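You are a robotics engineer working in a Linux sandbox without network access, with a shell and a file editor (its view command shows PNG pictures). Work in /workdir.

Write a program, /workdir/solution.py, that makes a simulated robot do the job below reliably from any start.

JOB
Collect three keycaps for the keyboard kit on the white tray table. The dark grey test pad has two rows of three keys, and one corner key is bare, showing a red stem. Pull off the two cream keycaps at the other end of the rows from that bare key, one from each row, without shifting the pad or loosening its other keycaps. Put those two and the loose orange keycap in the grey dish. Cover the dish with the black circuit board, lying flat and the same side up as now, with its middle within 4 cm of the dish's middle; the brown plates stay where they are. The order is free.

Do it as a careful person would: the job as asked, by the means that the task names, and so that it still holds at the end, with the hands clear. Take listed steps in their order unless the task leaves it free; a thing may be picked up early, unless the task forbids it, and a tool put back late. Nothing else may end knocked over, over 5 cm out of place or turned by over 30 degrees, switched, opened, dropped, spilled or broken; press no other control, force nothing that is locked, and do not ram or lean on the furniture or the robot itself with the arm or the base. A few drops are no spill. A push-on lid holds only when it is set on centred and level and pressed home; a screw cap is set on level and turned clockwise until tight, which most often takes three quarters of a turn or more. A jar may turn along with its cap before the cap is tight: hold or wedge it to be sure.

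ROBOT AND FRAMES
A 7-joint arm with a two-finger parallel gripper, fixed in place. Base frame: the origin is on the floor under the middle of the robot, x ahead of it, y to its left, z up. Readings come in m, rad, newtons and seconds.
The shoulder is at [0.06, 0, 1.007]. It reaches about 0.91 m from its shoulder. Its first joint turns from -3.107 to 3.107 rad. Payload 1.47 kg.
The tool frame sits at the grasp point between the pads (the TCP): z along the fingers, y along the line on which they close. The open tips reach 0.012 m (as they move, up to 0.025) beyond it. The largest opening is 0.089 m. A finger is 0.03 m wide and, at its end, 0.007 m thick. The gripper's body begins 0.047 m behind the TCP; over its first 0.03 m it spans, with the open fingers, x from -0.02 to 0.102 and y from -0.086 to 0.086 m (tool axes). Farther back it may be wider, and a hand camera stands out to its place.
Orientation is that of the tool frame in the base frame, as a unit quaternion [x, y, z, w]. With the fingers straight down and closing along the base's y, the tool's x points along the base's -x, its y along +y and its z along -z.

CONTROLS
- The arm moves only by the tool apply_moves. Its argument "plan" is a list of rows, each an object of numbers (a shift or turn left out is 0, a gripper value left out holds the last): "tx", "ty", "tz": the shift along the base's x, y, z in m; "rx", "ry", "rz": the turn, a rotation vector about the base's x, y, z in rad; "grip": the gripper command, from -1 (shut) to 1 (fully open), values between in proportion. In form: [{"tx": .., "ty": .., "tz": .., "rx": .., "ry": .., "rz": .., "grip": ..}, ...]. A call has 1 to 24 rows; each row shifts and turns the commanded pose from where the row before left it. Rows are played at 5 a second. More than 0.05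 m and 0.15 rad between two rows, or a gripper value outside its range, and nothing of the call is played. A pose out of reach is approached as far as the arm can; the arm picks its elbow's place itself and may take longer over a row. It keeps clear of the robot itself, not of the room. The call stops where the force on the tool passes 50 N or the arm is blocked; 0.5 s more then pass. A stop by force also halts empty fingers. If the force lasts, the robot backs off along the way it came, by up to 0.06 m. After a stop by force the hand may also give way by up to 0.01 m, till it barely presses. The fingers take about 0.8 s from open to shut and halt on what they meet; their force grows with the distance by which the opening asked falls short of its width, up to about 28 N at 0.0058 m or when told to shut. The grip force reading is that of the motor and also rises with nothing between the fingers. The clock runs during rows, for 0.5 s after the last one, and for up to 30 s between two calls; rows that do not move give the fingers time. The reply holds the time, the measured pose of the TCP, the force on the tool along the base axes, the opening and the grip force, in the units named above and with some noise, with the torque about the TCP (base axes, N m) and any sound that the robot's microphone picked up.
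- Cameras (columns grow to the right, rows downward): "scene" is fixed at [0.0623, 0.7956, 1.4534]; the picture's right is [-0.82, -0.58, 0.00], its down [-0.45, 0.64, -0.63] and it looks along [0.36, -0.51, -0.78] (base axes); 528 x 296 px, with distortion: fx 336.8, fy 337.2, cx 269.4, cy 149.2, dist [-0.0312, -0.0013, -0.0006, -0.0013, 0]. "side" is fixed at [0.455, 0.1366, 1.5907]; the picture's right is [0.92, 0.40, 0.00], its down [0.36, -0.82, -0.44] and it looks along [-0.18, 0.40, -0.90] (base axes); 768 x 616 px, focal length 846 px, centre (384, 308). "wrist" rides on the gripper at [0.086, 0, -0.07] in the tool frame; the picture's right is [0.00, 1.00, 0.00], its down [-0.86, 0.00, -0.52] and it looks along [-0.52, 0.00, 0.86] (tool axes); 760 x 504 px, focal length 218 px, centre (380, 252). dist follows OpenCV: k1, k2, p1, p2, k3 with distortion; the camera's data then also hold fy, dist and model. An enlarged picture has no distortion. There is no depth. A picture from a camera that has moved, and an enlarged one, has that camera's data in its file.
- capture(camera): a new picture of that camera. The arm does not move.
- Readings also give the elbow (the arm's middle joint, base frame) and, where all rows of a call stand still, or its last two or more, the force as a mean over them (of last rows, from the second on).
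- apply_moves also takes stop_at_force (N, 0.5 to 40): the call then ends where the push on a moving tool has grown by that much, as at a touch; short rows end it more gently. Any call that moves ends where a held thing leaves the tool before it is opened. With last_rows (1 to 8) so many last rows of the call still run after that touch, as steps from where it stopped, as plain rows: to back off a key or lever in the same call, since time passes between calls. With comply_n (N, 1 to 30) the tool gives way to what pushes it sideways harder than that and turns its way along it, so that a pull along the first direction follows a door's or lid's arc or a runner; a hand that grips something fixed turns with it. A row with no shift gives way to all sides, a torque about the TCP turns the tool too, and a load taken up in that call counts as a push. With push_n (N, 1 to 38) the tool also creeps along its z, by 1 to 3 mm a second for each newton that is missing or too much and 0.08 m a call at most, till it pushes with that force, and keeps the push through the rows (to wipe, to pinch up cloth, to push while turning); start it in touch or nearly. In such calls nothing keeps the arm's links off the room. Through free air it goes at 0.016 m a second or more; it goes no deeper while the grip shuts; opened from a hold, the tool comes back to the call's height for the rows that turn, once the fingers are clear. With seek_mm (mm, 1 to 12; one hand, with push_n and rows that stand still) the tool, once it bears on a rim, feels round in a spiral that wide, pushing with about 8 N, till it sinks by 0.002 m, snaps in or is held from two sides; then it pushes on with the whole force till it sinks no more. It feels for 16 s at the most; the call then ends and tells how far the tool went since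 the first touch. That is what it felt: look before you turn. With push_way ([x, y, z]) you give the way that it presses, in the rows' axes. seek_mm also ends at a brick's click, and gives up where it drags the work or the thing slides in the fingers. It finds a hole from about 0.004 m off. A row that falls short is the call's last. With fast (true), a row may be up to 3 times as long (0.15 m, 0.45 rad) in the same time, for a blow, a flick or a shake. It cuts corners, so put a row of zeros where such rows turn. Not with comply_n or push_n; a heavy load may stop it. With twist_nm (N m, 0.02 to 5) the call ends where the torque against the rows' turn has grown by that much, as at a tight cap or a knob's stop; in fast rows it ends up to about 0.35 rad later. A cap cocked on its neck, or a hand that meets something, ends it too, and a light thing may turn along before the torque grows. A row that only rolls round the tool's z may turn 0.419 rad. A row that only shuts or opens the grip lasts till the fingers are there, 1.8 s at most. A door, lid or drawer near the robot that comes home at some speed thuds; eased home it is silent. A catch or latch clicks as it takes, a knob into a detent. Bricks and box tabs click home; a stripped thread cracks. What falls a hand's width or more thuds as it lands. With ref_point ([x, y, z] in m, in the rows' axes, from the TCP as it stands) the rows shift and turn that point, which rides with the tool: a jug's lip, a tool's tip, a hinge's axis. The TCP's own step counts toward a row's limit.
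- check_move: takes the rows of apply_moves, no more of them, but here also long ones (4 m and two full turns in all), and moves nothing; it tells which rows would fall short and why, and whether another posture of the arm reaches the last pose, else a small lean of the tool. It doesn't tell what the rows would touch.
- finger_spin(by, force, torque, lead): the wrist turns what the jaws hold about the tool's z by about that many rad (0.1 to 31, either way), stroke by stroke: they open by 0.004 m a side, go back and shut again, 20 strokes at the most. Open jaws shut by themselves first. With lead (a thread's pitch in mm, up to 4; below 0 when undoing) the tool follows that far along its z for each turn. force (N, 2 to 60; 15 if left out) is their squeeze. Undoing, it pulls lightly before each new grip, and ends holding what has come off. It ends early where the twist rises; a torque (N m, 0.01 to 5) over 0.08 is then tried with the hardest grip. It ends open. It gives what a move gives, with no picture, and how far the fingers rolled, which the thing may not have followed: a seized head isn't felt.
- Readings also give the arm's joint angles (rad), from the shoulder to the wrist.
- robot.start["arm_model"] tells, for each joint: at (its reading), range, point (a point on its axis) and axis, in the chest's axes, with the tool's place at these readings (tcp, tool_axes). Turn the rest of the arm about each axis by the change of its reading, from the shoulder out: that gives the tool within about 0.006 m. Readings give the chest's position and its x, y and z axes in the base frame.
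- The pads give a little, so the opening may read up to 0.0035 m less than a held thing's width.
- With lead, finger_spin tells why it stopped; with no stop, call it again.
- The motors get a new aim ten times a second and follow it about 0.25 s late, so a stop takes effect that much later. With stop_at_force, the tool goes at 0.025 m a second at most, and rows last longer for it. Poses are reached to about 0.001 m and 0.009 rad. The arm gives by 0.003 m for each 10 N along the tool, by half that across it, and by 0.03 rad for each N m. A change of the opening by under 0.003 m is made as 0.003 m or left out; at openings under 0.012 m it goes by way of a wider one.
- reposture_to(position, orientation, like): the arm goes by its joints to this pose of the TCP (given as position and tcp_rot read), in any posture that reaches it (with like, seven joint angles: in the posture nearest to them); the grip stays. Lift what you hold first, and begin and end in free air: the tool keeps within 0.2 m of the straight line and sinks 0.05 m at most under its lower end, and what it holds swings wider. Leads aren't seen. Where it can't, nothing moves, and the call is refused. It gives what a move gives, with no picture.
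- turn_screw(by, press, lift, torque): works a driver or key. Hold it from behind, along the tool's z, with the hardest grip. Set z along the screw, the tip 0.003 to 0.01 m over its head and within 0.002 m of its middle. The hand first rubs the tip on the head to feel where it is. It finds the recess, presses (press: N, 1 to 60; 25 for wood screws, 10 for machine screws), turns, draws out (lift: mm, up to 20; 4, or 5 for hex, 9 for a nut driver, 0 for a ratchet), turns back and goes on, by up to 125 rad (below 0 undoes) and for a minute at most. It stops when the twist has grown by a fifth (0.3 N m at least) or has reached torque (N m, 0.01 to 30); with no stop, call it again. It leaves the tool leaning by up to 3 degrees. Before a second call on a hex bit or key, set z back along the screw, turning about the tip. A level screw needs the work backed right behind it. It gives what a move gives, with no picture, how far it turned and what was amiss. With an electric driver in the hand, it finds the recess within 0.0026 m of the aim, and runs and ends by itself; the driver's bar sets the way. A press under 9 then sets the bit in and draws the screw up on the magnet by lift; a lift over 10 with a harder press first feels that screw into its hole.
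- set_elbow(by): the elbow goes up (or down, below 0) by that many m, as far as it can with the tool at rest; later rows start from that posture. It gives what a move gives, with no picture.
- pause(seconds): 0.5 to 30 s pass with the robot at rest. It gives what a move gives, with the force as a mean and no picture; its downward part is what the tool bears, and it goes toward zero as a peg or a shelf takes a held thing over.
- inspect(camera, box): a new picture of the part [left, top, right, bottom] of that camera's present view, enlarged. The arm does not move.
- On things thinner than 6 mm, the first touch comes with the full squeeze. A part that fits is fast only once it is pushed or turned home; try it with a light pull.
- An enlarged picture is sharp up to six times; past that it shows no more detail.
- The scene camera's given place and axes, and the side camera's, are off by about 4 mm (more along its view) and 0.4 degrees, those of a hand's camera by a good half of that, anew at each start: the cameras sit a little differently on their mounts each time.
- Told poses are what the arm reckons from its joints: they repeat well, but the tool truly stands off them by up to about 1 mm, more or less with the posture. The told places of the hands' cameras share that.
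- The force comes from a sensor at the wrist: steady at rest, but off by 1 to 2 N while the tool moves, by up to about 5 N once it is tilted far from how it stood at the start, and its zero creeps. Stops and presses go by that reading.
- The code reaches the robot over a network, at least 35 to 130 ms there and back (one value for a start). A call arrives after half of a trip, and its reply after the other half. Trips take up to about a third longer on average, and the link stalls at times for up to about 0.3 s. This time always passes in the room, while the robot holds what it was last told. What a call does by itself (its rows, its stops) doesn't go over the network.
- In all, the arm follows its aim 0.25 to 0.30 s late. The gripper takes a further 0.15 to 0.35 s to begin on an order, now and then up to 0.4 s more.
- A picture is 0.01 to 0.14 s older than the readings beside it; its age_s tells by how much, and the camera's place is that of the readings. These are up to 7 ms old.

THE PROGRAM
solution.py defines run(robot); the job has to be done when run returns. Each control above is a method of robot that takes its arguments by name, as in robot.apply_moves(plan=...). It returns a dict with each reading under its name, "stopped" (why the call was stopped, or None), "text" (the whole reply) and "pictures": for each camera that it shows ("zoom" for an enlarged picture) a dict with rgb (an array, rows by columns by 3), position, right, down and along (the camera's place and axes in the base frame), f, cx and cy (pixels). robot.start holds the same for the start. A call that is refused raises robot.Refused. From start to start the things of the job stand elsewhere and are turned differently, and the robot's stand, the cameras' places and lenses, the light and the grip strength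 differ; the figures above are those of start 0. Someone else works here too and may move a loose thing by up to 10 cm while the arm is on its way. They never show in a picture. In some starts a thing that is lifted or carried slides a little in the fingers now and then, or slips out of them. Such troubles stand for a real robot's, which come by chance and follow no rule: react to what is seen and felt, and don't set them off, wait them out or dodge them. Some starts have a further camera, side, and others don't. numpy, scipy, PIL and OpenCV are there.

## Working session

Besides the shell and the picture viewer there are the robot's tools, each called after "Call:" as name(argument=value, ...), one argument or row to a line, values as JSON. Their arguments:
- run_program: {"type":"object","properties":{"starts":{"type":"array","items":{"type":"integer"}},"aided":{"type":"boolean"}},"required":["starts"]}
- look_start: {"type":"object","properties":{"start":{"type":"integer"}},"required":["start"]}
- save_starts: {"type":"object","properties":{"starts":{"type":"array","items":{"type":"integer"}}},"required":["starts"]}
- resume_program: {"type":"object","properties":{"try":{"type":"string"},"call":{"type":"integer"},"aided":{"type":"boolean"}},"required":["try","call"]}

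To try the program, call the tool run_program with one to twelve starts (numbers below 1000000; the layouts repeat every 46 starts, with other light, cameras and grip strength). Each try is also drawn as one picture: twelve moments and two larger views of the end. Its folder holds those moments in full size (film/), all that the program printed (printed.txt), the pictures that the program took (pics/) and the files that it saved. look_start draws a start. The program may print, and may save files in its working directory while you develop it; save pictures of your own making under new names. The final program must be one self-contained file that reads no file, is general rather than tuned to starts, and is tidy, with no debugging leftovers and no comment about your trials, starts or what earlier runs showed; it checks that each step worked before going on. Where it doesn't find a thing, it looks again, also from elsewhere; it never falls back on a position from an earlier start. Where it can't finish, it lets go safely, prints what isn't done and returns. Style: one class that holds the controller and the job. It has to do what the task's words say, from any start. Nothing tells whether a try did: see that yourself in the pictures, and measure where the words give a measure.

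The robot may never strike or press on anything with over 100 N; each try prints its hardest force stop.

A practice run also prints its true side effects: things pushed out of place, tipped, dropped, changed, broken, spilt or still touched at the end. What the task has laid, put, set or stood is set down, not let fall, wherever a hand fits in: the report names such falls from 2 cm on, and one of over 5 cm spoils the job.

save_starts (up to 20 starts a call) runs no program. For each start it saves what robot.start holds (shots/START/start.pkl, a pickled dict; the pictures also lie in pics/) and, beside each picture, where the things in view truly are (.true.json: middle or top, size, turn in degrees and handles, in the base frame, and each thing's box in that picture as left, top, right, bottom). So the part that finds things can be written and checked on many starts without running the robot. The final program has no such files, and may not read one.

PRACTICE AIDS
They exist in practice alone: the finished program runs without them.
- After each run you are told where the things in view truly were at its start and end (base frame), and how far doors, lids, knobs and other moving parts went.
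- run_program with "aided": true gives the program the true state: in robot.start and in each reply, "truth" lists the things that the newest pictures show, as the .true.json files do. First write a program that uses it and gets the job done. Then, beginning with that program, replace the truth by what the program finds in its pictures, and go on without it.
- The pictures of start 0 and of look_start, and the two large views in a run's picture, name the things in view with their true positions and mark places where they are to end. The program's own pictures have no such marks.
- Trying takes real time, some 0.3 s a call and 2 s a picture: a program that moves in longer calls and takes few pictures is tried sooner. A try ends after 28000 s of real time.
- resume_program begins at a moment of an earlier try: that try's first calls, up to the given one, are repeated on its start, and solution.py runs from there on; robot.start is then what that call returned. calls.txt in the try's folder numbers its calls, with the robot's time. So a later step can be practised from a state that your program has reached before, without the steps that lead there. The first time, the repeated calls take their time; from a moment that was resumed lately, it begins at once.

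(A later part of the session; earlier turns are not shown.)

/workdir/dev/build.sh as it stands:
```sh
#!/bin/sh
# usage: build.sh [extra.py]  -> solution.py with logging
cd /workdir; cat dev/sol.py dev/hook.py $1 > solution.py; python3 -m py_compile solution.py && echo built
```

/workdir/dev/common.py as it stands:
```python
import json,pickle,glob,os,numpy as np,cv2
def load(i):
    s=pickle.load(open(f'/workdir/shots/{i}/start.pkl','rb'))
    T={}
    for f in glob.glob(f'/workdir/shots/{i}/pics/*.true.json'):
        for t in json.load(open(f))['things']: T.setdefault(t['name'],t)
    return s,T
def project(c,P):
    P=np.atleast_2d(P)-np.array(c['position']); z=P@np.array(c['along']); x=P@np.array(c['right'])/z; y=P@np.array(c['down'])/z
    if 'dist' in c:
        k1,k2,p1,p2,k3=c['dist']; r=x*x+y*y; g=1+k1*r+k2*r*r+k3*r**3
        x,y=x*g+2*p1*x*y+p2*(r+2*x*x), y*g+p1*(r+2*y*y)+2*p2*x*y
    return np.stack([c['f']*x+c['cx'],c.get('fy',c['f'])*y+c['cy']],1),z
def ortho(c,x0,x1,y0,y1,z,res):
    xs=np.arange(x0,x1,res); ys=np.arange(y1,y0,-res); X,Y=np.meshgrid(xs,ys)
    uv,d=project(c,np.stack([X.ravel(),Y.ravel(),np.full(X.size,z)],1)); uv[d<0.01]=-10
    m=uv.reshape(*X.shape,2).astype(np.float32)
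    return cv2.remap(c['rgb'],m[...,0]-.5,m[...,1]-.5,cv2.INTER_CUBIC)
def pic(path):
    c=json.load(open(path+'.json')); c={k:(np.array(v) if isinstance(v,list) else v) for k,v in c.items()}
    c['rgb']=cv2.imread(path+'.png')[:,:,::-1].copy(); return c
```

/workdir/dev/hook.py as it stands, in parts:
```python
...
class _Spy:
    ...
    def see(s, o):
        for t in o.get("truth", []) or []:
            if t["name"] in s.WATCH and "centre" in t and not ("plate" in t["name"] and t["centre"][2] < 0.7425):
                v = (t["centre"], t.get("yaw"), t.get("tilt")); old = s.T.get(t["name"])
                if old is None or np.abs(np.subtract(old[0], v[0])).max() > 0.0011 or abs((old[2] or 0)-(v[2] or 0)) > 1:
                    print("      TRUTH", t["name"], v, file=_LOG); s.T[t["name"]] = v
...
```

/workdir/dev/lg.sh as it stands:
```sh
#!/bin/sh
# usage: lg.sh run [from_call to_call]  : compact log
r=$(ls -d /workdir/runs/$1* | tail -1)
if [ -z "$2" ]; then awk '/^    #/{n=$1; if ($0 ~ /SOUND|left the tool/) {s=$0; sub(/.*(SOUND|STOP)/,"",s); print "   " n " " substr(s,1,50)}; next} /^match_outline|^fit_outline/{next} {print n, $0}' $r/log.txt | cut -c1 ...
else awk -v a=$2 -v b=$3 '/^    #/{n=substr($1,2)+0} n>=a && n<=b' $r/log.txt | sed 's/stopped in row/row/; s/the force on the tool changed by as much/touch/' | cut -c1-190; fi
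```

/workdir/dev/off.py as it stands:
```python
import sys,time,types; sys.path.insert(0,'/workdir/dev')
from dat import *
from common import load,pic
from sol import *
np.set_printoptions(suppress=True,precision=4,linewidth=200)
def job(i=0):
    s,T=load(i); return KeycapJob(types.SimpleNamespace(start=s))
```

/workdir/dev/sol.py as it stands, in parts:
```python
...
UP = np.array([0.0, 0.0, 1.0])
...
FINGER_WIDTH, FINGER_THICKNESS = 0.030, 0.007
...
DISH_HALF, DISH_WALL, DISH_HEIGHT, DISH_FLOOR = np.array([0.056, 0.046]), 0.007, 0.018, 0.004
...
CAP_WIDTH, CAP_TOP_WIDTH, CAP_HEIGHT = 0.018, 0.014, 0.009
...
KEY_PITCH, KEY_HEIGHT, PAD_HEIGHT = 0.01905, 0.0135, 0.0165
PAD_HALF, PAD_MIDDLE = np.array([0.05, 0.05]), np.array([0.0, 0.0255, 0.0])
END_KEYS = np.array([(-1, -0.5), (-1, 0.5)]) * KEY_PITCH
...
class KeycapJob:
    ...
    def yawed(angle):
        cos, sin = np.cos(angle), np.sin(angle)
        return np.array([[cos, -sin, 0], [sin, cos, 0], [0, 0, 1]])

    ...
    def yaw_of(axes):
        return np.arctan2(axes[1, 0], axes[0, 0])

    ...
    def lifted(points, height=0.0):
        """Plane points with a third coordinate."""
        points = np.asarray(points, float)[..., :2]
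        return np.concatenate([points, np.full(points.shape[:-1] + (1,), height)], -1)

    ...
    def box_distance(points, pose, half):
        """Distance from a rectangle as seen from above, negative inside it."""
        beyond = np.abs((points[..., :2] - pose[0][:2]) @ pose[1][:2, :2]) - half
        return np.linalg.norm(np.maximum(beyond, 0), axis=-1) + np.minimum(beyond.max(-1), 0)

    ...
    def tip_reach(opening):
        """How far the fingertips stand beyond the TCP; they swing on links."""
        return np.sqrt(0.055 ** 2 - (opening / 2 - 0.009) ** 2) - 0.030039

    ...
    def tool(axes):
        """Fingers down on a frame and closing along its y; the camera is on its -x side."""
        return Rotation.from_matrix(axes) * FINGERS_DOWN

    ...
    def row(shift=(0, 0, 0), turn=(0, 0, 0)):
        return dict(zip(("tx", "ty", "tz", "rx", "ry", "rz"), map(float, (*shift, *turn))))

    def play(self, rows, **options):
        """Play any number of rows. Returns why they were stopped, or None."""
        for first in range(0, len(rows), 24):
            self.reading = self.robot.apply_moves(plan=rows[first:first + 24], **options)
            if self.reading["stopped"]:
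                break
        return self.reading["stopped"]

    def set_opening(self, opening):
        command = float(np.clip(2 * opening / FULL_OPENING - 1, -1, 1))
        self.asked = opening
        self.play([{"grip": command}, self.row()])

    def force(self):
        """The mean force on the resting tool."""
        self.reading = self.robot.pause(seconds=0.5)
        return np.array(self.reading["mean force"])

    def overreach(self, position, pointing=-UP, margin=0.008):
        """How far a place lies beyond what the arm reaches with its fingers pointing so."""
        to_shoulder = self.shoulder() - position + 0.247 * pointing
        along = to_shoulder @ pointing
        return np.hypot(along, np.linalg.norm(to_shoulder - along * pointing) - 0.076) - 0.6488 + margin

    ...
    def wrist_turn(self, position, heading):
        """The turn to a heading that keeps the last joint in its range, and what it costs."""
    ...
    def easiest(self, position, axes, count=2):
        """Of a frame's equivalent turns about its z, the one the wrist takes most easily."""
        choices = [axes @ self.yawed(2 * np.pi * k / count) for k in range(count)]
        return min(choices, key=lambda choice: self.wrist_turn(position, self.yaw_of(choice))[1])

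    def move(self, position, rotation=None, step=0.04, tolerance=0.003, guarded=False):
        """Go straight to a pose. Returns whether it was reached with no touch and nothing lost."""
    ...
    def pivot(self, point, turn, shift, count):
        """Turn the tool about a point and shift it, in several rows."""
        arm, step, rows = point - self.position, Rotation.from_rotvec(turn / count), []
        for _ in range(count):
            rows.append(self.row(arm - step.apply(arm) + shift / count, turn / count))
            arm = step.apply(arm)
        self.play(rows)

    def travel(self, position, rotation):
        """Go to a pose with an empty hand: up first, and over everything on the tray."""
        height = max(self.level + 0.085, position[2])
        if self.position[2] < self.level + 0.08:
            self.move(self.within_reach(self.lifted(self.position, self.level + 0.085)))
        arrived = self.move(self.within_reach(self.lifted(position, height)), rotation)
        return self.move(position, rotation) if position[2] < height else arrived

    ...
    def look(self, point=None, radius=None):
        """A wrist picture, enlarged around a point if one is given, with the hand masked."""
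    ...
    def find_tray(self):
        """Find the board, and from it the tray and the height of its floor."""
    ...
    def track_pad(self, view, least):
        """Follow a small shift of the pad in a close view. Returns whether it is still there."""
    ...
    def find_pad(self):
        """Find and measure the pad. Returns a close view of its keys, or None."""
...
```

```bash
cd /workdir; grep -n "SOUND" runs/044_start14/log.txt | cut -c1-150 | sed 's/STOP.*SOUND/SOUND/' | head -20; sh dev/lg.sh 044_start14 118 150 | grep -v "cord\|orange\|track_pad\|inspect" | cut -c1-140
```

```text
95:    #45 apply3 t63 p[0.4433, 0.4463, 0.7848] F[-1.4, -1.3, 6.3] M[0.02, 0.11, -0.07] w0.0178 g28 j7 0.79 SOUND pop
98:    #47 apply3 t65 p[0.4423, 0.4446, 0.7858] F[-0.1, -0.2, -2.2] M[0.0, 0.04, -0.02] w0.0178 g28 j7 0.77 SOUND snap
115:    #52 apply5 t72 p[0.4314, 0.4453, 0.8039] F[-0.3, 0.1, 0.3] M[0.0, -0.03, 0.01] w0.0157 g15 j7 0.78 SOUND pop
183:    #95 apply3 t142 p[0.4276, 0.4132, 0.7852] F[0.2, -0.2, 0.6] M[-0.03, -0.01, 0.01] w0.0109 g0 j7 -0.35 STOP stopped in row 2: the held thing le
225:    #127 apply5 t190 p[0.4421, 0.4055, 0.79] F[-4.5, -5.1, 17.4] M[0.05, 0.06, 0.03] w0.0000 g22 j7 -0.96 SOUND snap, click
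243:    #140 apply2 t213 p[0.4345, 0.4202, 0.7846] F[-0.08, -0.01, 2.02] M[-0.05, 0.05, 0.03] w0.0171 g28 j7 -0.41 SOUND pop, pop, click, click, click
245:    #141 apply3 t214 p[0.4348, 0.42, 0.7844] F[-2.3, -1.6, 8.1] M[-0.12, 0.19, 0.01] w0.0171 g27 j7 -0.41 SOUND click, click, click, click
247:    #142 apply3 t216 p[0.4329, 0.4203, 0.7849] F[-0.7, 1.1, 6.5] M[-0.13, 0.3, -0.02] w0.0171 g28 j7 -0.32 SOUND snap, click
252:    #144 apply3 t219 p[0.4308, 0.42, 0.7832] F[-0.7, 0.1, 1.3] M[0.01, -0.04, 0.02] w0.0112 g0 j7 -0.22 STOP stopped in row 3: the held thing left
259:    #146 apply3 t222 p[0.4347, 0.4208, 0.7888] F[-0.1, 0.1, 0.3] M[0.02, -0.01, 0.02] w0.0112 g0 j7 -0.40 SOUND snap
271:    #156 apply5 t239 p[0.4474, 0.4058, 0.7895] F[-3.2, -3.9, 13.8] M[0.01, 0.04, 0.02] w0.0000 g22 j7 -0.90 SOUND click
290:    #169 apply2 t261 p[0.4389, 0.4158, 0.7853] F[-0.21, 0.0, 1.56] M[0.0, 0.11, -0.02] w0.0171 g28 j7 -0.44 SOUND pop, click, click
295:    #171 apply3 t264 p[0.4381, 0.4168, 0.7846] F[-1.8, -3.4, 12.7] M[-0.21, 0.33, 0.04] w0.0171 g27 j7 -0.35 SOUND snap
301:    #173 apply3 t266 p[0.438, 0.4179, 0.784] F[-0.3, -0.4, 0.6] M[-0.03, -0.06, -0.02] w0.0109 g0 j7 -0.28 STOP stopped in row 1: the held thing l
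319:    #185 apply5 t286 p[0.453, 0.4093, 0.7896] F[-5.1, -4.7, 17.3] M[0.04, 0.06, 0.03] w0.0000 g22 j7 1.90 SOUND click
338:    #197 apply19 t306 p[0.4464, 0.4203, 0.7858] F[-0.4, -0.1, 1.0] M[0.03, -0.05, 0.02] w0.0227 g0 j7 -0.53 STOP stopped in row 14: the force on t
344:    #200 apply3 t311 p[0.4475, 0.4198, 0.7845] F[-2.0, -2.4, 7.4] M[-0.04, -0.01, 0.02] w0.0168 g28 j7 -0.52 SOUND click
348:    #201 apply3 t312 p[0.4462, 0.4206, 0.7845] F[0.0, -1.5, 6.3] M[-0.08, 0.22, -0.01] w0.0168 g28 j7 -0.45 SOUND pop
352:    #202 apply2 t313 p[0.4459, 0.4205, 0.7848] F[0.8, -0.2, 1.5] M[-0.02, 0.12, 0.02] w0.0168 g27 j7 -0.45 SOUND click
353:    #203 apply3 t314 p[0.4468, 0.4202, 0.7863] F[-1.5, -1.0, 1.3] M[-0.06, 0.07, 0.0] w0.0164 g28 j7 -0.53 SOUND snap
    #118 apply22 t177 p[0.452, 0.457, 0.781] F[-0.5, -0.2, 0.5] M[-0.03, -0.03, 0.0] w0.0000 g20 j7 0.54 STOP row 18: touch 
touch_down -> -0.0026
    #119 apply2 t178 p[0.4525, 0.4564, 0.8107] F[-0.1, 0.0, 0.0] M[-0.01, -0.02, 0.0] w0.0000 g20 j7 0.56
    #120 apply2 t180 p[0.4526, 0.4563, 0.8106] F[-0.17, 0.01, 0.07] M[-0.01, -0.02, 0.0] w0.0605 g0 j7 0.56
measure_pad -> True
    #121 apply2 t181 p[0.453, 0.4564, 0.8249] F[-0.2, -0.1, -0.1] M[0.0, -0.03, 0.0] w0.0605 g0 j7 0.57
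    #122 apply3 t182 p[0.4279, 0.4243, 0.851] F[-0.1, -0.1, 0.2] M[0.01, -0.02, 0.0] w0.0605 g0 j7 0.58
    #124 apply2 t184 p[0.4282, 0.4243, 0.851] F[-0.17, -0.05, 0.03] M[0.01, -0.03, 0.0] w0.0000 g23 j7 0.58
    #125 apply13 t188 p[0.4411, 0.4035, 0.8241] F[-0.4, 0.0, -0.2] M[-0.01, -0.06, 0.01] w0.0000 g22 j7 -0.94
    #126 apply2 t189 p[0.4414, 0.4049, 0.8009] F[-0.2, 0.1, 0.1] M[-0.02, -0.03, 0.01] w0.0000 g23 j7 -0.95
    #127 apply5 t190 p[0.4421, 0.4055, 0.79] F[-4.5, -5.1, 17.4] M[0.05, 0.06, 0.03] w0.0000 g22 j7 -0.96 SOUND snap, click
      TRUTH keycap four ([0.445, 0.415, 0.762], 0.0, 1)
    #128 apply2 t191 p[0.4407, 0.4048, 0.8112] F[-0.6, -0.2, -0.1] M[0.02, -0.09, 0.0] w0.0000 g23 j7 -0.94
      TRUTH keycap four ([0.445, 0.415, 0.765], 0.0, 0)
    #129 apply2 t193 p[0.4409, 0.4048, 0.8112] F[-0.47, -0.11, -0.01] M[0.01, -0.06, 0.0] w0.0598 g0 j7 -0.94
    #130 apply2 t194 p[0.4408, 0.4053, 0.8241] F[-0.5, -0.1, -0.2] M[0.01, -0.06, 0.0] w0.0598 g0 j7 -0.93
    #131 apply13 t198 p[0.4281, 0.4242, 0.8511] F[-0.3, 0.1, 0.1] M[-0.01, -0.06, 0.0] w0.0598 g0 j7 0.57
    #133 apply2 t199 p[0.4281, 0.4242, 0.851] F[-0.31, 0.0, 0.1] M[0.01, -0.05, 0.0] w0.0220 g0 j7 0.57
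    #134 apply16 t203 p[0.4222, 0.4197, 0.815] F[0.1, 0.0, 0.2] M[0.0, 0.01, 0.01] w0.0220 g0 j7 -0.37
    #136 apply4 t205 p[0.4305, 0.42, 0.7943] F[-0.2, -0.1, 0.1] M[0.01, -0.04, 0.01] w0.0220 g0 j7 -0.40
    #137 apply2 t206 p[0.4323, 0.4201, 0.7917] F[-0.2, -0.1, 0.0] M[0.01, -0.03, 0.01] w0.0220 g0 j7 -0.41
    #138 apply19 t210 p[0.4344, 0.4202, 0.7859] F[-0.4, -0.1, 0.7] M[0.01, -0.06, 0.01] w0.0220 g0 j7 -0.41 STOP row 17: touch 
touch_down -> -0.0012
    #139 apply1 t211 p[0.4344, 0.4203, 0.7859] F[-0.2, -0.3, 2.1] M[-0.02, -0.02, 0.0] w0.0220 g0 j7 -0.41
    #140 apply2 t213 p[0.4345, 0.4202, 0.7846] F[-0.08, -0.01, 2.02] M[-0.05, 0.05, 0.03] w0.0171 g28 j7 -0.41 SOUND pop, pop, click, click,
      TRUTH keycap four ([0.444, 0.415, 0.764], 0.0, 3)
    #141 apply3 t214 p[0.4348, 0.42, 0.7844] F[-2.3, -1.6, 8.1] M[-0.12, 0.19, 0.01] w0.0171 g27 j7 -0.41 SOUND click, click, click, click
      TRUTH keycap five ([0.464, 0.414, 0.763], -1.0, 1)
    #142 apply3 t216 p[0.4329, 0.4203, 0.7849] F[-0.7, 1.1, 6.5] M[-0.13, 0.3, -0.02] w0.0171 g28 j7 -0.32 SOUND snap, click
      TRUTH keycap four ([0.444, 0.415, 0.764], -1.0, 5)
      TRUTH keycap five ([0.464, 0.415, 0.766], -1.0, 1)
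    #143 apply3 t217 p[0.4318, 0.4202, 0.7849] F[-1.9, -0.7, 8.3] M[-0.19, 0.38, -0.09] w0.0171 g28 j7 -0.27
      TRUTH keycap five ([0.464, 0.415, 0.768], 0.0, 1)
    #144 apply3 t219 p[0.4308, 0.42, 0.7832] F[-0.7, 0.1, 1.3] M[0.01, -0.04, 0.02] w0.0112 g0 j7 -0.22 STOP row 3: the held thing left the 
      TRUTH keycap four ([0.449, 0.415, 0.761], 1.0, 0)
      TRUTH six-key test pad ([0.467, 0.45, 0.751], 1.0, 0)
      TRUTH keycap five ([0.468, 0.415, 0.767], 1.0, 0)
      TRUTH keycap two ([0.468, 0.434, 0.765], 2.0, 0)
    #145 apply2 t220 p[0.4312, 0.4205, 0.7866] F[-0.5, -0.2, 0.2] M[-0.02, -0.07, 0.0] w0.0112 g0 j7 -0.22
      TRUTH keycap four ([0.449, 0.415, 0.765], 1.0, 2)
    #146 apply3 t222 p[0.4347, 0.4208, 0.7888] F[-0.1, 0.1, 0.3] M[0.02, -0.01, 0.02] w0.0112 g0 j7 -0.40 SOUND snap
      TRUTH keycap four ([0.449, 0.415, 0.764], 1.0, 0)
    #147 apply2 t223 p[0.4344, 0.4207, 0.7879] F[-0.1, -0.13, 0.21] M[0.03, 0.0, 0.01] w0.0224 g0 j7 -0.40
    #148 apply5 t225 p[0.424, 0.4204, 0.8109] F[-0.2, 0.0, 0.0] M[-0.01, -0.03, 0.0] w0.0224 g0 j7 -0.37
    #149 apply2 t226 p[0.424, 0.4204, 0.8109] F[-0.09, -0.1, -0.1] M[0.0, -0.01, 0.01] w0.0605 g0 j7 -0.37
    #150 apply2 t227 p[0.424, 0.4207, 0.8249] F[-0.1, -0.2, -0.2] M[0.02, -0.03, 0.01] w0.0605 g0 j7 -0.37
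```

```bash
cd /workdir; sh dev/lg.sh 044_start14 | sed -n 14,34p | cut -c1-120; cat > dev/x7.py <<'EOF'

def _pinch4(job, key, lean, clear, aside_mm=7):
    along, across, normal = job.pad[1].T; side = np.sign(key[1])
    outward, aside = side * across, -along
    lean = np.radians(lean); opening = 0.0225
    tilt = Rotation.from_rotvec(lean * np.cross(normal, outward))
    pointing, closing = tilt.apply(-normal), tilt.apply(outward)
    middle = (CAP_WIDTH - CAP_TOP_WIDTH) / 4 * np.cos(lean) + CAP_HEIGHT / 2 * np.sin(lean)
    if lean < np.radians(12.5): middle = CAP_HEIGHT * np.sin(lean)
    corner = middle + 0.009 + FINGER_THICKNESS
    depth = (KEY_HEIGHT - clear - corner * np.sin(lean)) / np.cos(lean)
    tips = lambda: job.pad[0] + job.pad[1] @ job.lifted(key) + aside_mm / 1000 * aside + middle * closing + depth * pointing
    short_of = lambda d: tips() - (d + job.tip_reach(opening)) * pointing
    axes = np.array([aside, np.cross(normal, aside), normal]).T
    rotation = tilt * job.tool(min((axes, axes @ job.yawed(np.pi)), key=lambda c: job.wrist_turn(tips(), job.yaw_of(c))[1] + 5 * (c[:, 0] @ aside < 0)))
    job.set_opening(opening)
    job.move(short_of(0.03), rotation, step=0.02, tolerance=0.0015); job.track_pad(job.look(job.pad[0], 0.045), 2)
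    ok = job.move(short_of(0.002), rotation, 0.004, 0.0007, guarded=True)
    job.move(short_of(0), rotation, 0.004, 0.0005, guarded=True)
    job.set_opening(0.011)
    return "ok%d short%.1f w%.1f %s" % (ok, 1000 * (tips() - job.tips) @ pointing, job.opening * 1000, job.reading.get("heard") or "")
def _reseat(job, key, name):
    along, across, normal = job.pad[1].T
    job.set_opening(0.0225); job.move(job.position - 0.025 * job.rotation.apply(UP), step=0.008)
    job.set_opening(0.06); job.find_pad(); out = ""
    for k in range(2):
        if job.robot.T[name][0][2] < 0.7658: break
        top = job.pad[0] + job.pad[1] @ job.lifted(key); job.set_opening(0)
        job.travel(top - 0.009 * along + (0.006 + job.tip_reach(0)) * normal, job.tool(job.easiest(top, job.pad[1])))
        job.play([job.row(-0.004 * normal)] * (5 + k)); out += " seat:%s" % job.reading.get("heard")
        job.move(job.position + 0.03 * normal); job.set_opening(0.06); job.find_pad()
    return out + " z%.3f" % job.robot.T[name][0][2]
def _rock(job, key, name, axis, lean=15, clear=0.0015, most=16, pull=0.0, about=(0, 0, -0.0045)):
    line = _pinch4(job, key, lean, clear)
    centre = job.pad[0] + job.pad[1] @ (job.lifted(key) + about); axis = job.pad[1] @ np.array(axis, float)
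    def wrench():
        F, M = np.array(job.reading["ft_force"]), np.array(job.reading["wrist_torque"])
        return F, M + np.cross(job.position - centre, F)
    job.force(); F0, M0 = wrench(); p0, r0 = job.position, job.rotation
    if pull: job.play([job.row(pull * UP)])
    for k in range(1, most // 2 + 1):
        job.pivot(centre + pull * UP, np.radians(2) * axis, np.zeros(3), 2); F, M = wrench()
        job.robot.T.clear(); job.robot.see(job.reading)
        T = job.robot.T
        line += "\n   %d: Fz%.0f Fs%.0f M%.2f cap%s pad%s w%.1f %s" % (2 * k, (F - F0)[2], (F - F0) @ np.cross(axis, UP), -(M - M0) @ axis, T.get(name, "???")[2], T.get("six-key test pad", "???")[2], job.opening * 1000, job.reading.get("heard") or "")
        if "pop" in job.reading["text"] or not job.holding or T["six-key test pad"][2] >= 3: break
    job.move(p0, r0, 0.001, 0.0005)
    return line + " ->" + _reseat(job, key, name)
def _main(job):
    job.set_opening(0.06); job.move(job.lifted(job.position, 1.0))
    job.find_tray(); job.find_pad()
    for v in VARIANTS:
        t = job.robot.T["keycap four"]
        if t[2] > 8 or t[0][2] < 0.762: print("cap off", t); break
        print(v, _rock(job, END_KEYS[0], "keycap four", **v))
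VARIANTS = [dict(axis=(1, 0, 0)), dict(axis=(-1, 0, 0)), dict(axis=(0, -1, 0)), dict(axis=(0, 1, 0)), dict(axis=(0, 0, 1), most=10)]
EOF
sh dev/build.sh dev/x7.py
```

```text
#20 measure_pad -> True
#27 measure_board -> True
#31 track_dish -> 0.0039
#31 dish_contents -> ()
#31 find_dish -> True
#33 track_pad -> True
#33 plan_pull -> ([-0.019, 0.0095],[-0.0071, 1.0, 0.0043],[-1.0, -0.0071, -0.004],0.4538)
#33 plan_way -> across
#36 track_pad -> True
#41 touch_down -> -0.0001
#43 pinch_cap -> True
   #45  pop
#45       TRUTH keycap one ([0.451, 0.434, 0.766], 0.0, 4)
   #47  snap
#47       TRUTH keycap one ([0.45, 0.434, 0.766], 0.0, 1)
#48       TRUTH keycap four ([0.452, 0.415, 0.768], 1.0, 3)
#48       TRUTH keycap one ([0.451, 0.434, 0.768], 1.0, 4)
#48       TRUTH six-key test pad ([0.47, 0.449, 0.754], 1.0, 3)
#48       TRUTH keycap two ([0.47, 0.434, 0.768], 1.0, 3)
#48       TRUTH keycap five ([0.471, 0.415, 0.769], 1.0, 3)
#50       TRUTH keycap four ([0.451, 0.415, 0.771], 1.0, 5)
built
```

Call:
resume_program(
  try="042_start14",
  call=65,
  aided=true,
)

```text
start 14: the program ran to its end; ended at 289 s after 154 calls; force stops 0; side effects: none; picture: runs/045_start14/film.png
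truly, at the start (base frame, m): keycap four middle [0.451, 0.415, 0.765], turned 0.0 degrees; test dish top [0.372, 0.582, 0.744], turned -88.0 degrees; keycap one middle [0.451, 0.434, 0.765], turned 0.0 degrees; orange keycap middle [0.37, 0.375, 0.744], turned -143.0 degrees; black circuit board middle [0.236, 0.518, 0.747], turned -90.0 degrees; grey test dish middle [0.372, 0.582, 0.749], turned -88.0 degrees; six-key test pad middle [0.47, 0.45, 0.751], turned 0.0 degrees; brown stepped plate middle [0.236, 0.516, 0.744], turned -90.0 degrees; brown stepped plate middle [0.236, 0.516, 0.741], turned -90.0 degrees; keycap two middle [0.47, 0.434, 0.765], turned 0.0 degrees; narrow red and cream diode strip middle [0.234, 0.655, 0.742], turned -177.0 degrees; keycap five middle [0.47, 0.415, 0.765], turned 0.0 degrees; audio jack middle [0.193, 0.657, 0.743], turned -97.0 degrees; six-key test pad cord middle [0.48, 0.535, 0.766]; keycap three middle [0.489, 0.434, 0.765], turned 0.0 degrees; reset switch middle [0.185, 0.665, 0.743], turned -114.0 degrees
truly, at the end (base frame, m): keycap four middle [0.455, 0.422, 0.765], turned 1.0 degrees; test dish top [0.372, 0.582, 0.744], turned -88.0 degrees; keycap one middle [0.355, 0.461, 0.744], turned 9.0 degrees; orange keycap middle [0.37, 0.375, 0.744], turned -143.0 degrees; black circuit board middle [0.236, 0.518, 0.747], turned -90.0 degrees; grey test dish middle [0.372, 0.582, 0.749], turned -88.0 degrees; six-key test pad middle [0.473, 0.457, 0.751], turned 2.0 degrees; test key one middle [0.454, 0.441, 0.762], slid to -0.0 (shut 0.0, open 0.004); keycap two middle [0.473, 0.441, 0.765], turned 2.0 degrees; keycap five middle [0.474, 0.422, 0.765], turned 2.0 degrees; keycap three middle [0.493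, 0.442, 0.765], turned 2.0 degrees; test key six middle [0.493, 0.423, 0.762], slid to -0.0 (shut 0.0, open 0.004); six-key test pad cord middle [0.479, 0.543, 0.767]; six-key test pad plug middle [0.467, 0.606, 0.761], turned 0.0 degrees; white eraser middle [0.6, 0.481, 0.706], turned -90.0 degrees; flat pin box middle [0.606, 0.418, 0.703], turned -110.0 degrees
truly, parts that move: test key six slides from 0 (shut) to 4 (open) mm: -0 at the start, -0 to -0 on the way, -0 at the end; test key one slides from 0 (shut) to 4 (open) mm: -0 at the start, -0 to -0 on the way, -0 at the end
{'axis': (1, 0, 0)} ok1 short-0.4 w17.1 
   2: Fz-0 Fs1 M0.05 cap3 pad1 w17.1 
   4: Fz-0 Fs2 M0.09 cap4 pad2 w17.1 
   6: Fz-0 Fs1 M0.10 cap5 pad3 w17.1  -> z0.765
{'axis': (-1, 0, 0)} ok1 short0.2 w17.1 
   2: Fz0 Fs-1 M-0.06 cap1 pad0 w16.8 
   4: Fz-0 Fs-0 M0.05 cap1 pad0 w16.4 
   6: Fz0 Fs0 M0.06 cap0 pad0 w16.1 
   8: Fz0 Fs-1 M0.04 cap0 pad0 w16.1 
   10: Fz-0 Fs0 M0.10 cap0 pad0 w15.7 
   12: Fz-0 Fs-0 M0.13 cap1 pad0 w15.7 
   14: Fz2 Fs-2 M0.10 cap1 pad0 w15.7 
   16: Fz2 Fs-1 M0.13 cap1 pad0 w15.0  -> z0.765
{'axis': (0, -1, 0)} ok1 short0.2 w16.8 pop
   2: Fz0 Fs-0 M0.07 cap5 pad0 w16.8 
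   4: Fz0 Fs-0 M0.08 cap6 pad0 w16.8 
   6: Fz0 Fs-0 M0.12 cap7 pad0 w16.4 
   8: Fz1 Fs0 M0.12 cap8 pad0 w16.4 
   10: Fz3 Fs1 M0.18 cap8 pad0 w16.4 
   12: Fz4 Fs-0 M0.20 cap8 pad0 w16.4 
   14: Fz3 Fs-1 M0.20 cap8 pad0 w16.1 
   16: Fz6 Fs0 M0.29 cap7 pad0 w16.1  -> seat:snap, click z0.765
{'axis': (0, 1, 0)} ok1 short-0.2 w17.1 
   2: Fz0 Fs1 M0.11 cap2 pad0 w16.8 
   4: Fz0 Fs1 M0.17 cap2 pad0 w16.8 
   6: Fz0 Fs-0 M0.14 cap2 pad0 w16.8 
   8: Fz2 Fs-0 M0.01 cap7 pad0 w15.0 pop, click -> seat:snap, click z0.765
{'axis': (0, 0, 1), 'most': 10} ok1 short0.6 w16.4 pop
   2: Fz0 Fs0 M0.07 cap5 pad0 w16.4 
   4: Fz0 Fs-0 M0.07 cap5 pad0 w16.4 
   6: Fz0 Fs0 M0.10 cap5 pad0 w16.4 
   8: Fz0 Fs-0 M0.11 cap5 pad0 w16.4 
   10: Fz0 Fs-0 M0.06 cap5 pad0 w16.4  -> z0.765
t=289 calls=152 level=0.7420360477131613
```

```bash
cd /workdir; sh dev/lg.sh 044_start14 44 53 | grep -v "cord\|orange\|track_pad\|inspect\|two\|five" | cut -c1-140
```

```text
    #44 apply3 t62 p[0.4432, 0.4446, 0.7847] F[-2.5, -2.2, 8.0] M[-0.05, 0.1, -0.01] w0.0178 g28 j7 0.76
    #45 apply3 t63 p[0.4433, 0.4463, 0.7848] F[-1.4, -1.3, 6.3] M[0.02, 0.11, -0.07] w0.0178 g28 j7 0.79 SOUND pop
      TRUTH keycap one ([0.451, 0.434, 0.766], 0.0, 4)
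    #46 apply1 t64 p[0.4435, 0.4464, 0.7848] F[-0.5, -0.5, 2.9] M[0.01, 0.01, -0.03] w0.0178 g28 j7 0.79
    #47 apply3 t65 p[0.4423, 0.4446, 0.7858] F[-0.1, -0.2, -2.2] M[0.0, 0.04, -0.02] w0.0178 g28 j7 0.77 SOUND snap
      TRUTH keycap one ([0.45, 0.434, 0.766], 0.0, 1)
    #48 apply2 t66 p[0.4435, 0.4445, 0.7889] F[-0.8, 0.2, -0.2] M[0.12, -0.02, 0.0] w0.0171 g28 j7 0.76
      TRUTH keycap four ([0.452, 0.415, 0.768], 1.0, 3)
      TRUTH keycap one ([0.451, 0.434, 0.768], 1.0, 4)
      TRUTH six-key test pad ([0.47, 0.449, 0.754], 1.0, 3)
    #49 pause t67 p[0.4436, 0.4444, 0.7888] F[-0.11, 0.19, 0.08] M[0.17, -0.01, 0.01] w0.0171 g28 j7 0.76
    #50 apply2 t68 p[0.4435, 0.4452, 0.7918] F[0.1, 0.6, -1.3] M[0.12, 0.01, -0.02] w0.0168 g28 j7 0.76
      TRUTH keycap four ([0.451, 0.415, 0.771], 1.0, 5)
      TRUTH keycap one ([0.451, 0.434, 0.771], 1.0, 6)
      TRUTH six-key test pad ([0.47, 0.449, 0.755], 1.0, 5)
    #51 pause t70 p[0.4437, 0.445, 0.7918] F[-0.15, 0.52, -1.16] M[0.13, -0.02, -0.02] w0.0168 g28 j7 0.76
rock_cap_loose -> True
    #52 apply5 t72 p[0.4314, 0.4453, 0.8039] F[-0.3, 0.1, 0.3] M[0.0, -0.03, 0.01] w0.0157 g15 j7 0.78 SOUND pop
      TRUTH keycap four ([0.438, 0.413, 0.765], -2.0, 0)
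      TRUTH keycap one ([0.439, 0.434, 0.782], 0.0, 14)
      TRUTH six-key test pad ([0.458, 0.448, 0.751], -2.0, 0)
    #53 apply5 t73 p[0.4314, 0.4334, 0.8054] F[0.0, -0.1, 0.0] M[0.01, 0.0, 0.0] w0.0150 g15 j7 0.56
      TRUTH keycap one ([0.439, 0.433, 0.781], 0.0, 12)
pull_cap -> True
plan_release -> ([0.021, -0.015, 0.0],A(-178.0,tilt 0.0))
```

```bash
cd /workdir; cat dev/dat.py; ls shots | wc -l; cat > /tmp/t.py <<'EOF'
from off import *
import os
for i in sorted(int(d) for d in os.listdir('/workdir/shots')):
    s,T=load(i); j=job(i)
    k1,k4,k2=(np.array(T[n]['centre']) if n in T else None for n in('keycap one','keycap four','keycap two'))
    if 'six-key test pad' not in T or 'grey test dish' not in T: print(i,'missing'); continue
    p=T['six-key test pad']; ax=j.yawed(np.radians(p['yaw'])); mid=np.array(p['centre'])-ax@PAD_MIDDLE; mid[2]=0.77
    d=T['grey test dish']; dish=(np.array(d['centre']),j.yawed(np.radians(d['yaw'])))
    out=[];bad=False
    for key in END_KEYS[::-1]:
        top=mid+ax@j.lifted(key); o=np.sign(key[1])*ax[:,1]
        for lean in (30,19):
            l=np.radians(lean); pt=-np.cos(l)*UP-np.sin(l)*o
            r=1000*j.overreach(top-0.025*pt,pt,0); out.append('%4.0f'%r); bad|=r>-8
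    top=mid+ax@j.lifted(END_KEYS[0])
    finger=top+np.array([(0.02,-0.008),(0.02,0.022),(0,0.022)])@[-ax[:,1],-ax[:,0]]
    gap=1000*j.box_distance(finger,dish,DISH_HALF).min()
    if bad or gap<10 or (p.get('tilt') or 0)>1: print(i,np.round(p['centre'],3),p['yaw'],p.get('tilt'),out,'dish gap %.0f'%gap, s['chest position'])
EOF
cd dev; python3 /tmp/t.py 2>&1 | head -40 || true; PYTHONPATH=/workdir/dev python3 /tmp/t.py
```

```text
import pickle,glob,numpy as np,cv2
def runs():
    return ['runs/009_start0']+sorted(glob.glob('runs/010_start*'))
def data(r): return pickle.load(open('/workdir/'+r+'/data.pkl','rb'))
def sheet(ims,cols,w,out,labels=None):
    o=[]
    for i,im in enumerate(ims):
        if im.ndim==2: im=np.dstack([im]*3)
        im=np.ascontiguousarray(np.clip(im,0,255).astype(np.uint8)[:,:,::-1]); s=w/im.shape[1]
        im=cv2.resize(im,(w,int(round(im.shape[0]*s))),interpolation=cv2.INTER_AREA if s<1 else cv2.INTER_CUBIC)
        if labels: cv2.putText(im,str(labels[i]),(3,14),0,.5,(0,255,255),1)
        o.append(im)
    H=max(i.shape[0] for i in o); o=[np.pad(i,((0,H-i.shape[0]),(0,0),(0,0))) for i in o]
    while len(o)%cols: o.append(np.zeros_like(o[0]))
    cv2.imwrite(out,np.vstack([np.hstack(o[j:j+cols]) for j in range(0,len(o),cols)]))
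52
Traceback (most recent call last):
  File "/tmp/t.py", line 1, in <module>
    from off import *
ModuleNotFoundError: No module named 'off'Traceback (most recent call last):
  File "/tmp/t.py", line 1, in <module>
    from off import *
  File "/workdir/dev/off.py", line 2, in <module>
    from dat import *
  File "/workdir/dev/dat.py", line 1, in <module>
    import pickle,glob,numpy as np,cv2
ModuleNotFoundError: No module named 'cv2'
```

```bash
cd /workdir/dev; echo $PYTHONPATH; cp /tmp/t.py t1.py; python3 t1.py
```

```text
0 [0.505 0.482 0.757] -78.0 7 ['  50', '   6', '-180', '-150'] dish gap -1 [0.0, 0.0, 1.0069]
1 [0.47  0.5   0.751] 0.0 0 ['  16', ' -27', '-209', '-180'] dish gap 108 [0.0, 0.0, 1.0069]
2 [0.52  0.45  0.751] 0.0 0 ['   3', ' -37', '-200', '-175'] dish gap 40 [0.0001, -0.0001, 1.007]
3 [0.57  0.5   0.751] 0.0 0 ['  73', '  33', '-130', '-105'] dish gap 40 [0.0001, -0.0001, 1.007]
4 [0.57  0.45  0.751] 0.0 0 ['  34', '  -5', '-157', '-134'] dish gap 40 [-0.0001, 0.0001, 1.0071]
7 [0.58  0.421 0.752] -90.0 1 ['  59', '  17', '-159', '-131'] dish gap 24 [-0.0001, -0.0001, 1.007]
9 [0.52  0.45  0.751] 0.0 0 ['   3', ' -37', '-199', '-174'] dish gap 40 [-0.0003, -0.0002, 1.007]
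10 [0.476 0.445 0.751] 100.0 0 ['-214', '-182', '  27', ' -18'] dish gap 121 [0.0002, 0.0001, 1.007]
11 [0.57  0.45  0.751] 0.0 0 ['  34', '  -4', '-157', '-134'] dish gap 40 [0.0001, -0.0002, 1.0071]
12 [0.57  0.45  0.751] 0.0 0 ['  34', '  -5', '-157', '-134'] dish gap 40 [-0.0001, 0.0002, 1.007]
15 [0.52  0.5   0.751] 0.0 0 ['  43', '   2', '-171', '-143'] dish gap 40 [0.0, -0.0001, 1.0069]
16 [0.52  0.45  0.751] 0.0 0 ['   3', ' -37', '-200', '-175'] dish gap 107 [-0.0, 0.0, 1.0072]
18 [0.52  0.45  0.751] 0.0 0 ['   3', ' -38', '-200', '-175'] dish gap 40 [0.0002, -0.0, 1.0069]
19 [0.52  0.45  0.751] 0.0 0 ['   3', ' -37', '-200', '-175'] dish gap 40 [0.0001, -0.0003, 1.007]
20 [0.52  0.5   0.751] 0.0 0 ['  43', '   2', '-171', '-143'] dish gap 40 [0.0, -0.0, 1.0071]
21 [0.57  0.45  0.751] 0.0 0 ['  34', '  -5', '-157', '-134'] dish gap 40 [-0.0, 0.0001, 1.007]
22 [0.47  0.5   0.751] 0.0 0 ['  16', ' -28', '-209', '-180'] dish gap 40 [0.0001, 0.0001, 1.0069]
23 [0.52  0.45  0.751] 0.0 0 ['   3', ' -37', '-200', '-175'] dish gap 40 [-0.0, 0.0, 1.0072]
24 [0.57  0.45  0.751] 0.0 0 ['  34', '  -5', '-157', '-134'] dish gap 66 [-0.0, 0.0001, 1.0071]
25 [0.57  0.45  0.751] 0.0 0 ['  34', '  -4', '-157', '-134'] dish gap 40 [-0.0001, -0.0001, 1.0069]
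26 [0.57  0.5   0.751] 0.0 0 ['  73', '  33', '-130', '-105'] dish gap 89 [0.0, 0.0, 1.0069]
27 [0.52  0.45  0.751] 0.0 0 ['   3', ' -38', '-200', '-175'] dish gap 40 [-0.0, 0.0002, 1.007]
28 [0.533 0.478 0.751] 89.0 0 ['-140', '-113', '  71', '  30'] dish gap 118 [0.0, -0.0002, 1.0071]
29 [0.52  0.45  0.751] 0.0 0 ['   3', ' -37', '-200', '-175'] dish gap 100 [-0.0001, -0.0, 1.007]
30 [0.57  0.45  0.751] 0.0 0 ['  34', '  -4', '-157', '-134'] dish gap 40 [-0.0001, 0.0, 1.007]
31 [0.57  0.45  0.751] 0.0 0 ['  34', '  -4', '-157', '-134'] dish gap 53 [-0.0, -0.0, 1.0071]
32 [0.47  0.5   0.751] 0.0 0 ['  16', ' -27', '-209', '-180'] dish gap 40 [-0.0001, 0.0002, 1.0068]
33 [0.42  0.55  0.751] 0.0 0 ['  36', ' -10', '-209', '-176'] dish gap 40 [0.0001, 0.0, 1.0071]
34 [0.525 0.423 0.751] -10.0 0 ['   1', ' -44', '-230', '-200'] dish gap 112 [0.0, 0.0001, 1.007]
35 [0.52  0.45  0.751] 0.0 0 ['   3', ' -37', '-200', '-175'] dish gap 111 [0.0, 0.0001, 1.0068]
36 [0.52  0.45  0.751] 0.0 0 ['   3', ' -37', '-200', '-175'] dish gap 40 [-0.0, -0.0002, 1.007]
39 [0.52  0.45  0.751] 0.0 0 ['   3', ' -37', '-200', '-175'] dish gap 40 [-0.0, -0.0001, 1.007]
40 [0.52  0.5   0.751] 0.0 0 ['  43', '   2', '-171', '-143'] dish gap 40 [0.0, -0.0001, 1.0071]
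41 [0.475 0.482 0.751] 101.0 0 ['-186', '-154', '  52', '   6'] dish gap 118 [-0.0, 0.0001, 1.007]
42 [0.57  0.45  0.751] 0.0 0 ['  34', '  -5', '-157', '-134'] dish gap 40 [-0.0, 0.0, 1.0072]
43 [0.52  0.45  0.751] 0.0 0 ['   3', ' -37', '-200', '-175'] dish gap 87 [-0.0001, 0.0001, 1.0069]
44 [0.52  0.45  0.751] 0.0 0 ['   3', ' -37', '-200', '-175'] dish gap 40 [-0.0, -0.0001, 1.007]
45 [0.58  0.427 0.751] 1.0 0 ['  21', ' -15', '-157', '-136'] dish gap 65 [-0.0001, -0.0, 1.007]
46 [0.505 0.482 0.757] -78.0 7 ['  50', '   6', '-180', '-150'] dish gap -1 [-0.0, -0.0, 1.0071]
47 [0.47  0.5   0.751] 0.0 0 ['  16', ' -27', '-209', '-180'] dish gap 108 [0.0001, -0.0, 1.007]
48 [0.52  0.45  0.751] 0.0 0 ['   3', ' -37', '-200', '-175'] dish gap 40 [0.0, -0.0002, 1.007]
49 [0.57  0.5   0.751] 0.0 0 ['  73', '  33', '-130', '-105'] dish gap 40 [-0.0, 0.0, 1.0069]
50 [0.57  0.45  0.751] 0.0 0 ['  34', '  -4', '-157', '-134'] dish gap 40 [-0.0001, -0.0, 1.0069]
```

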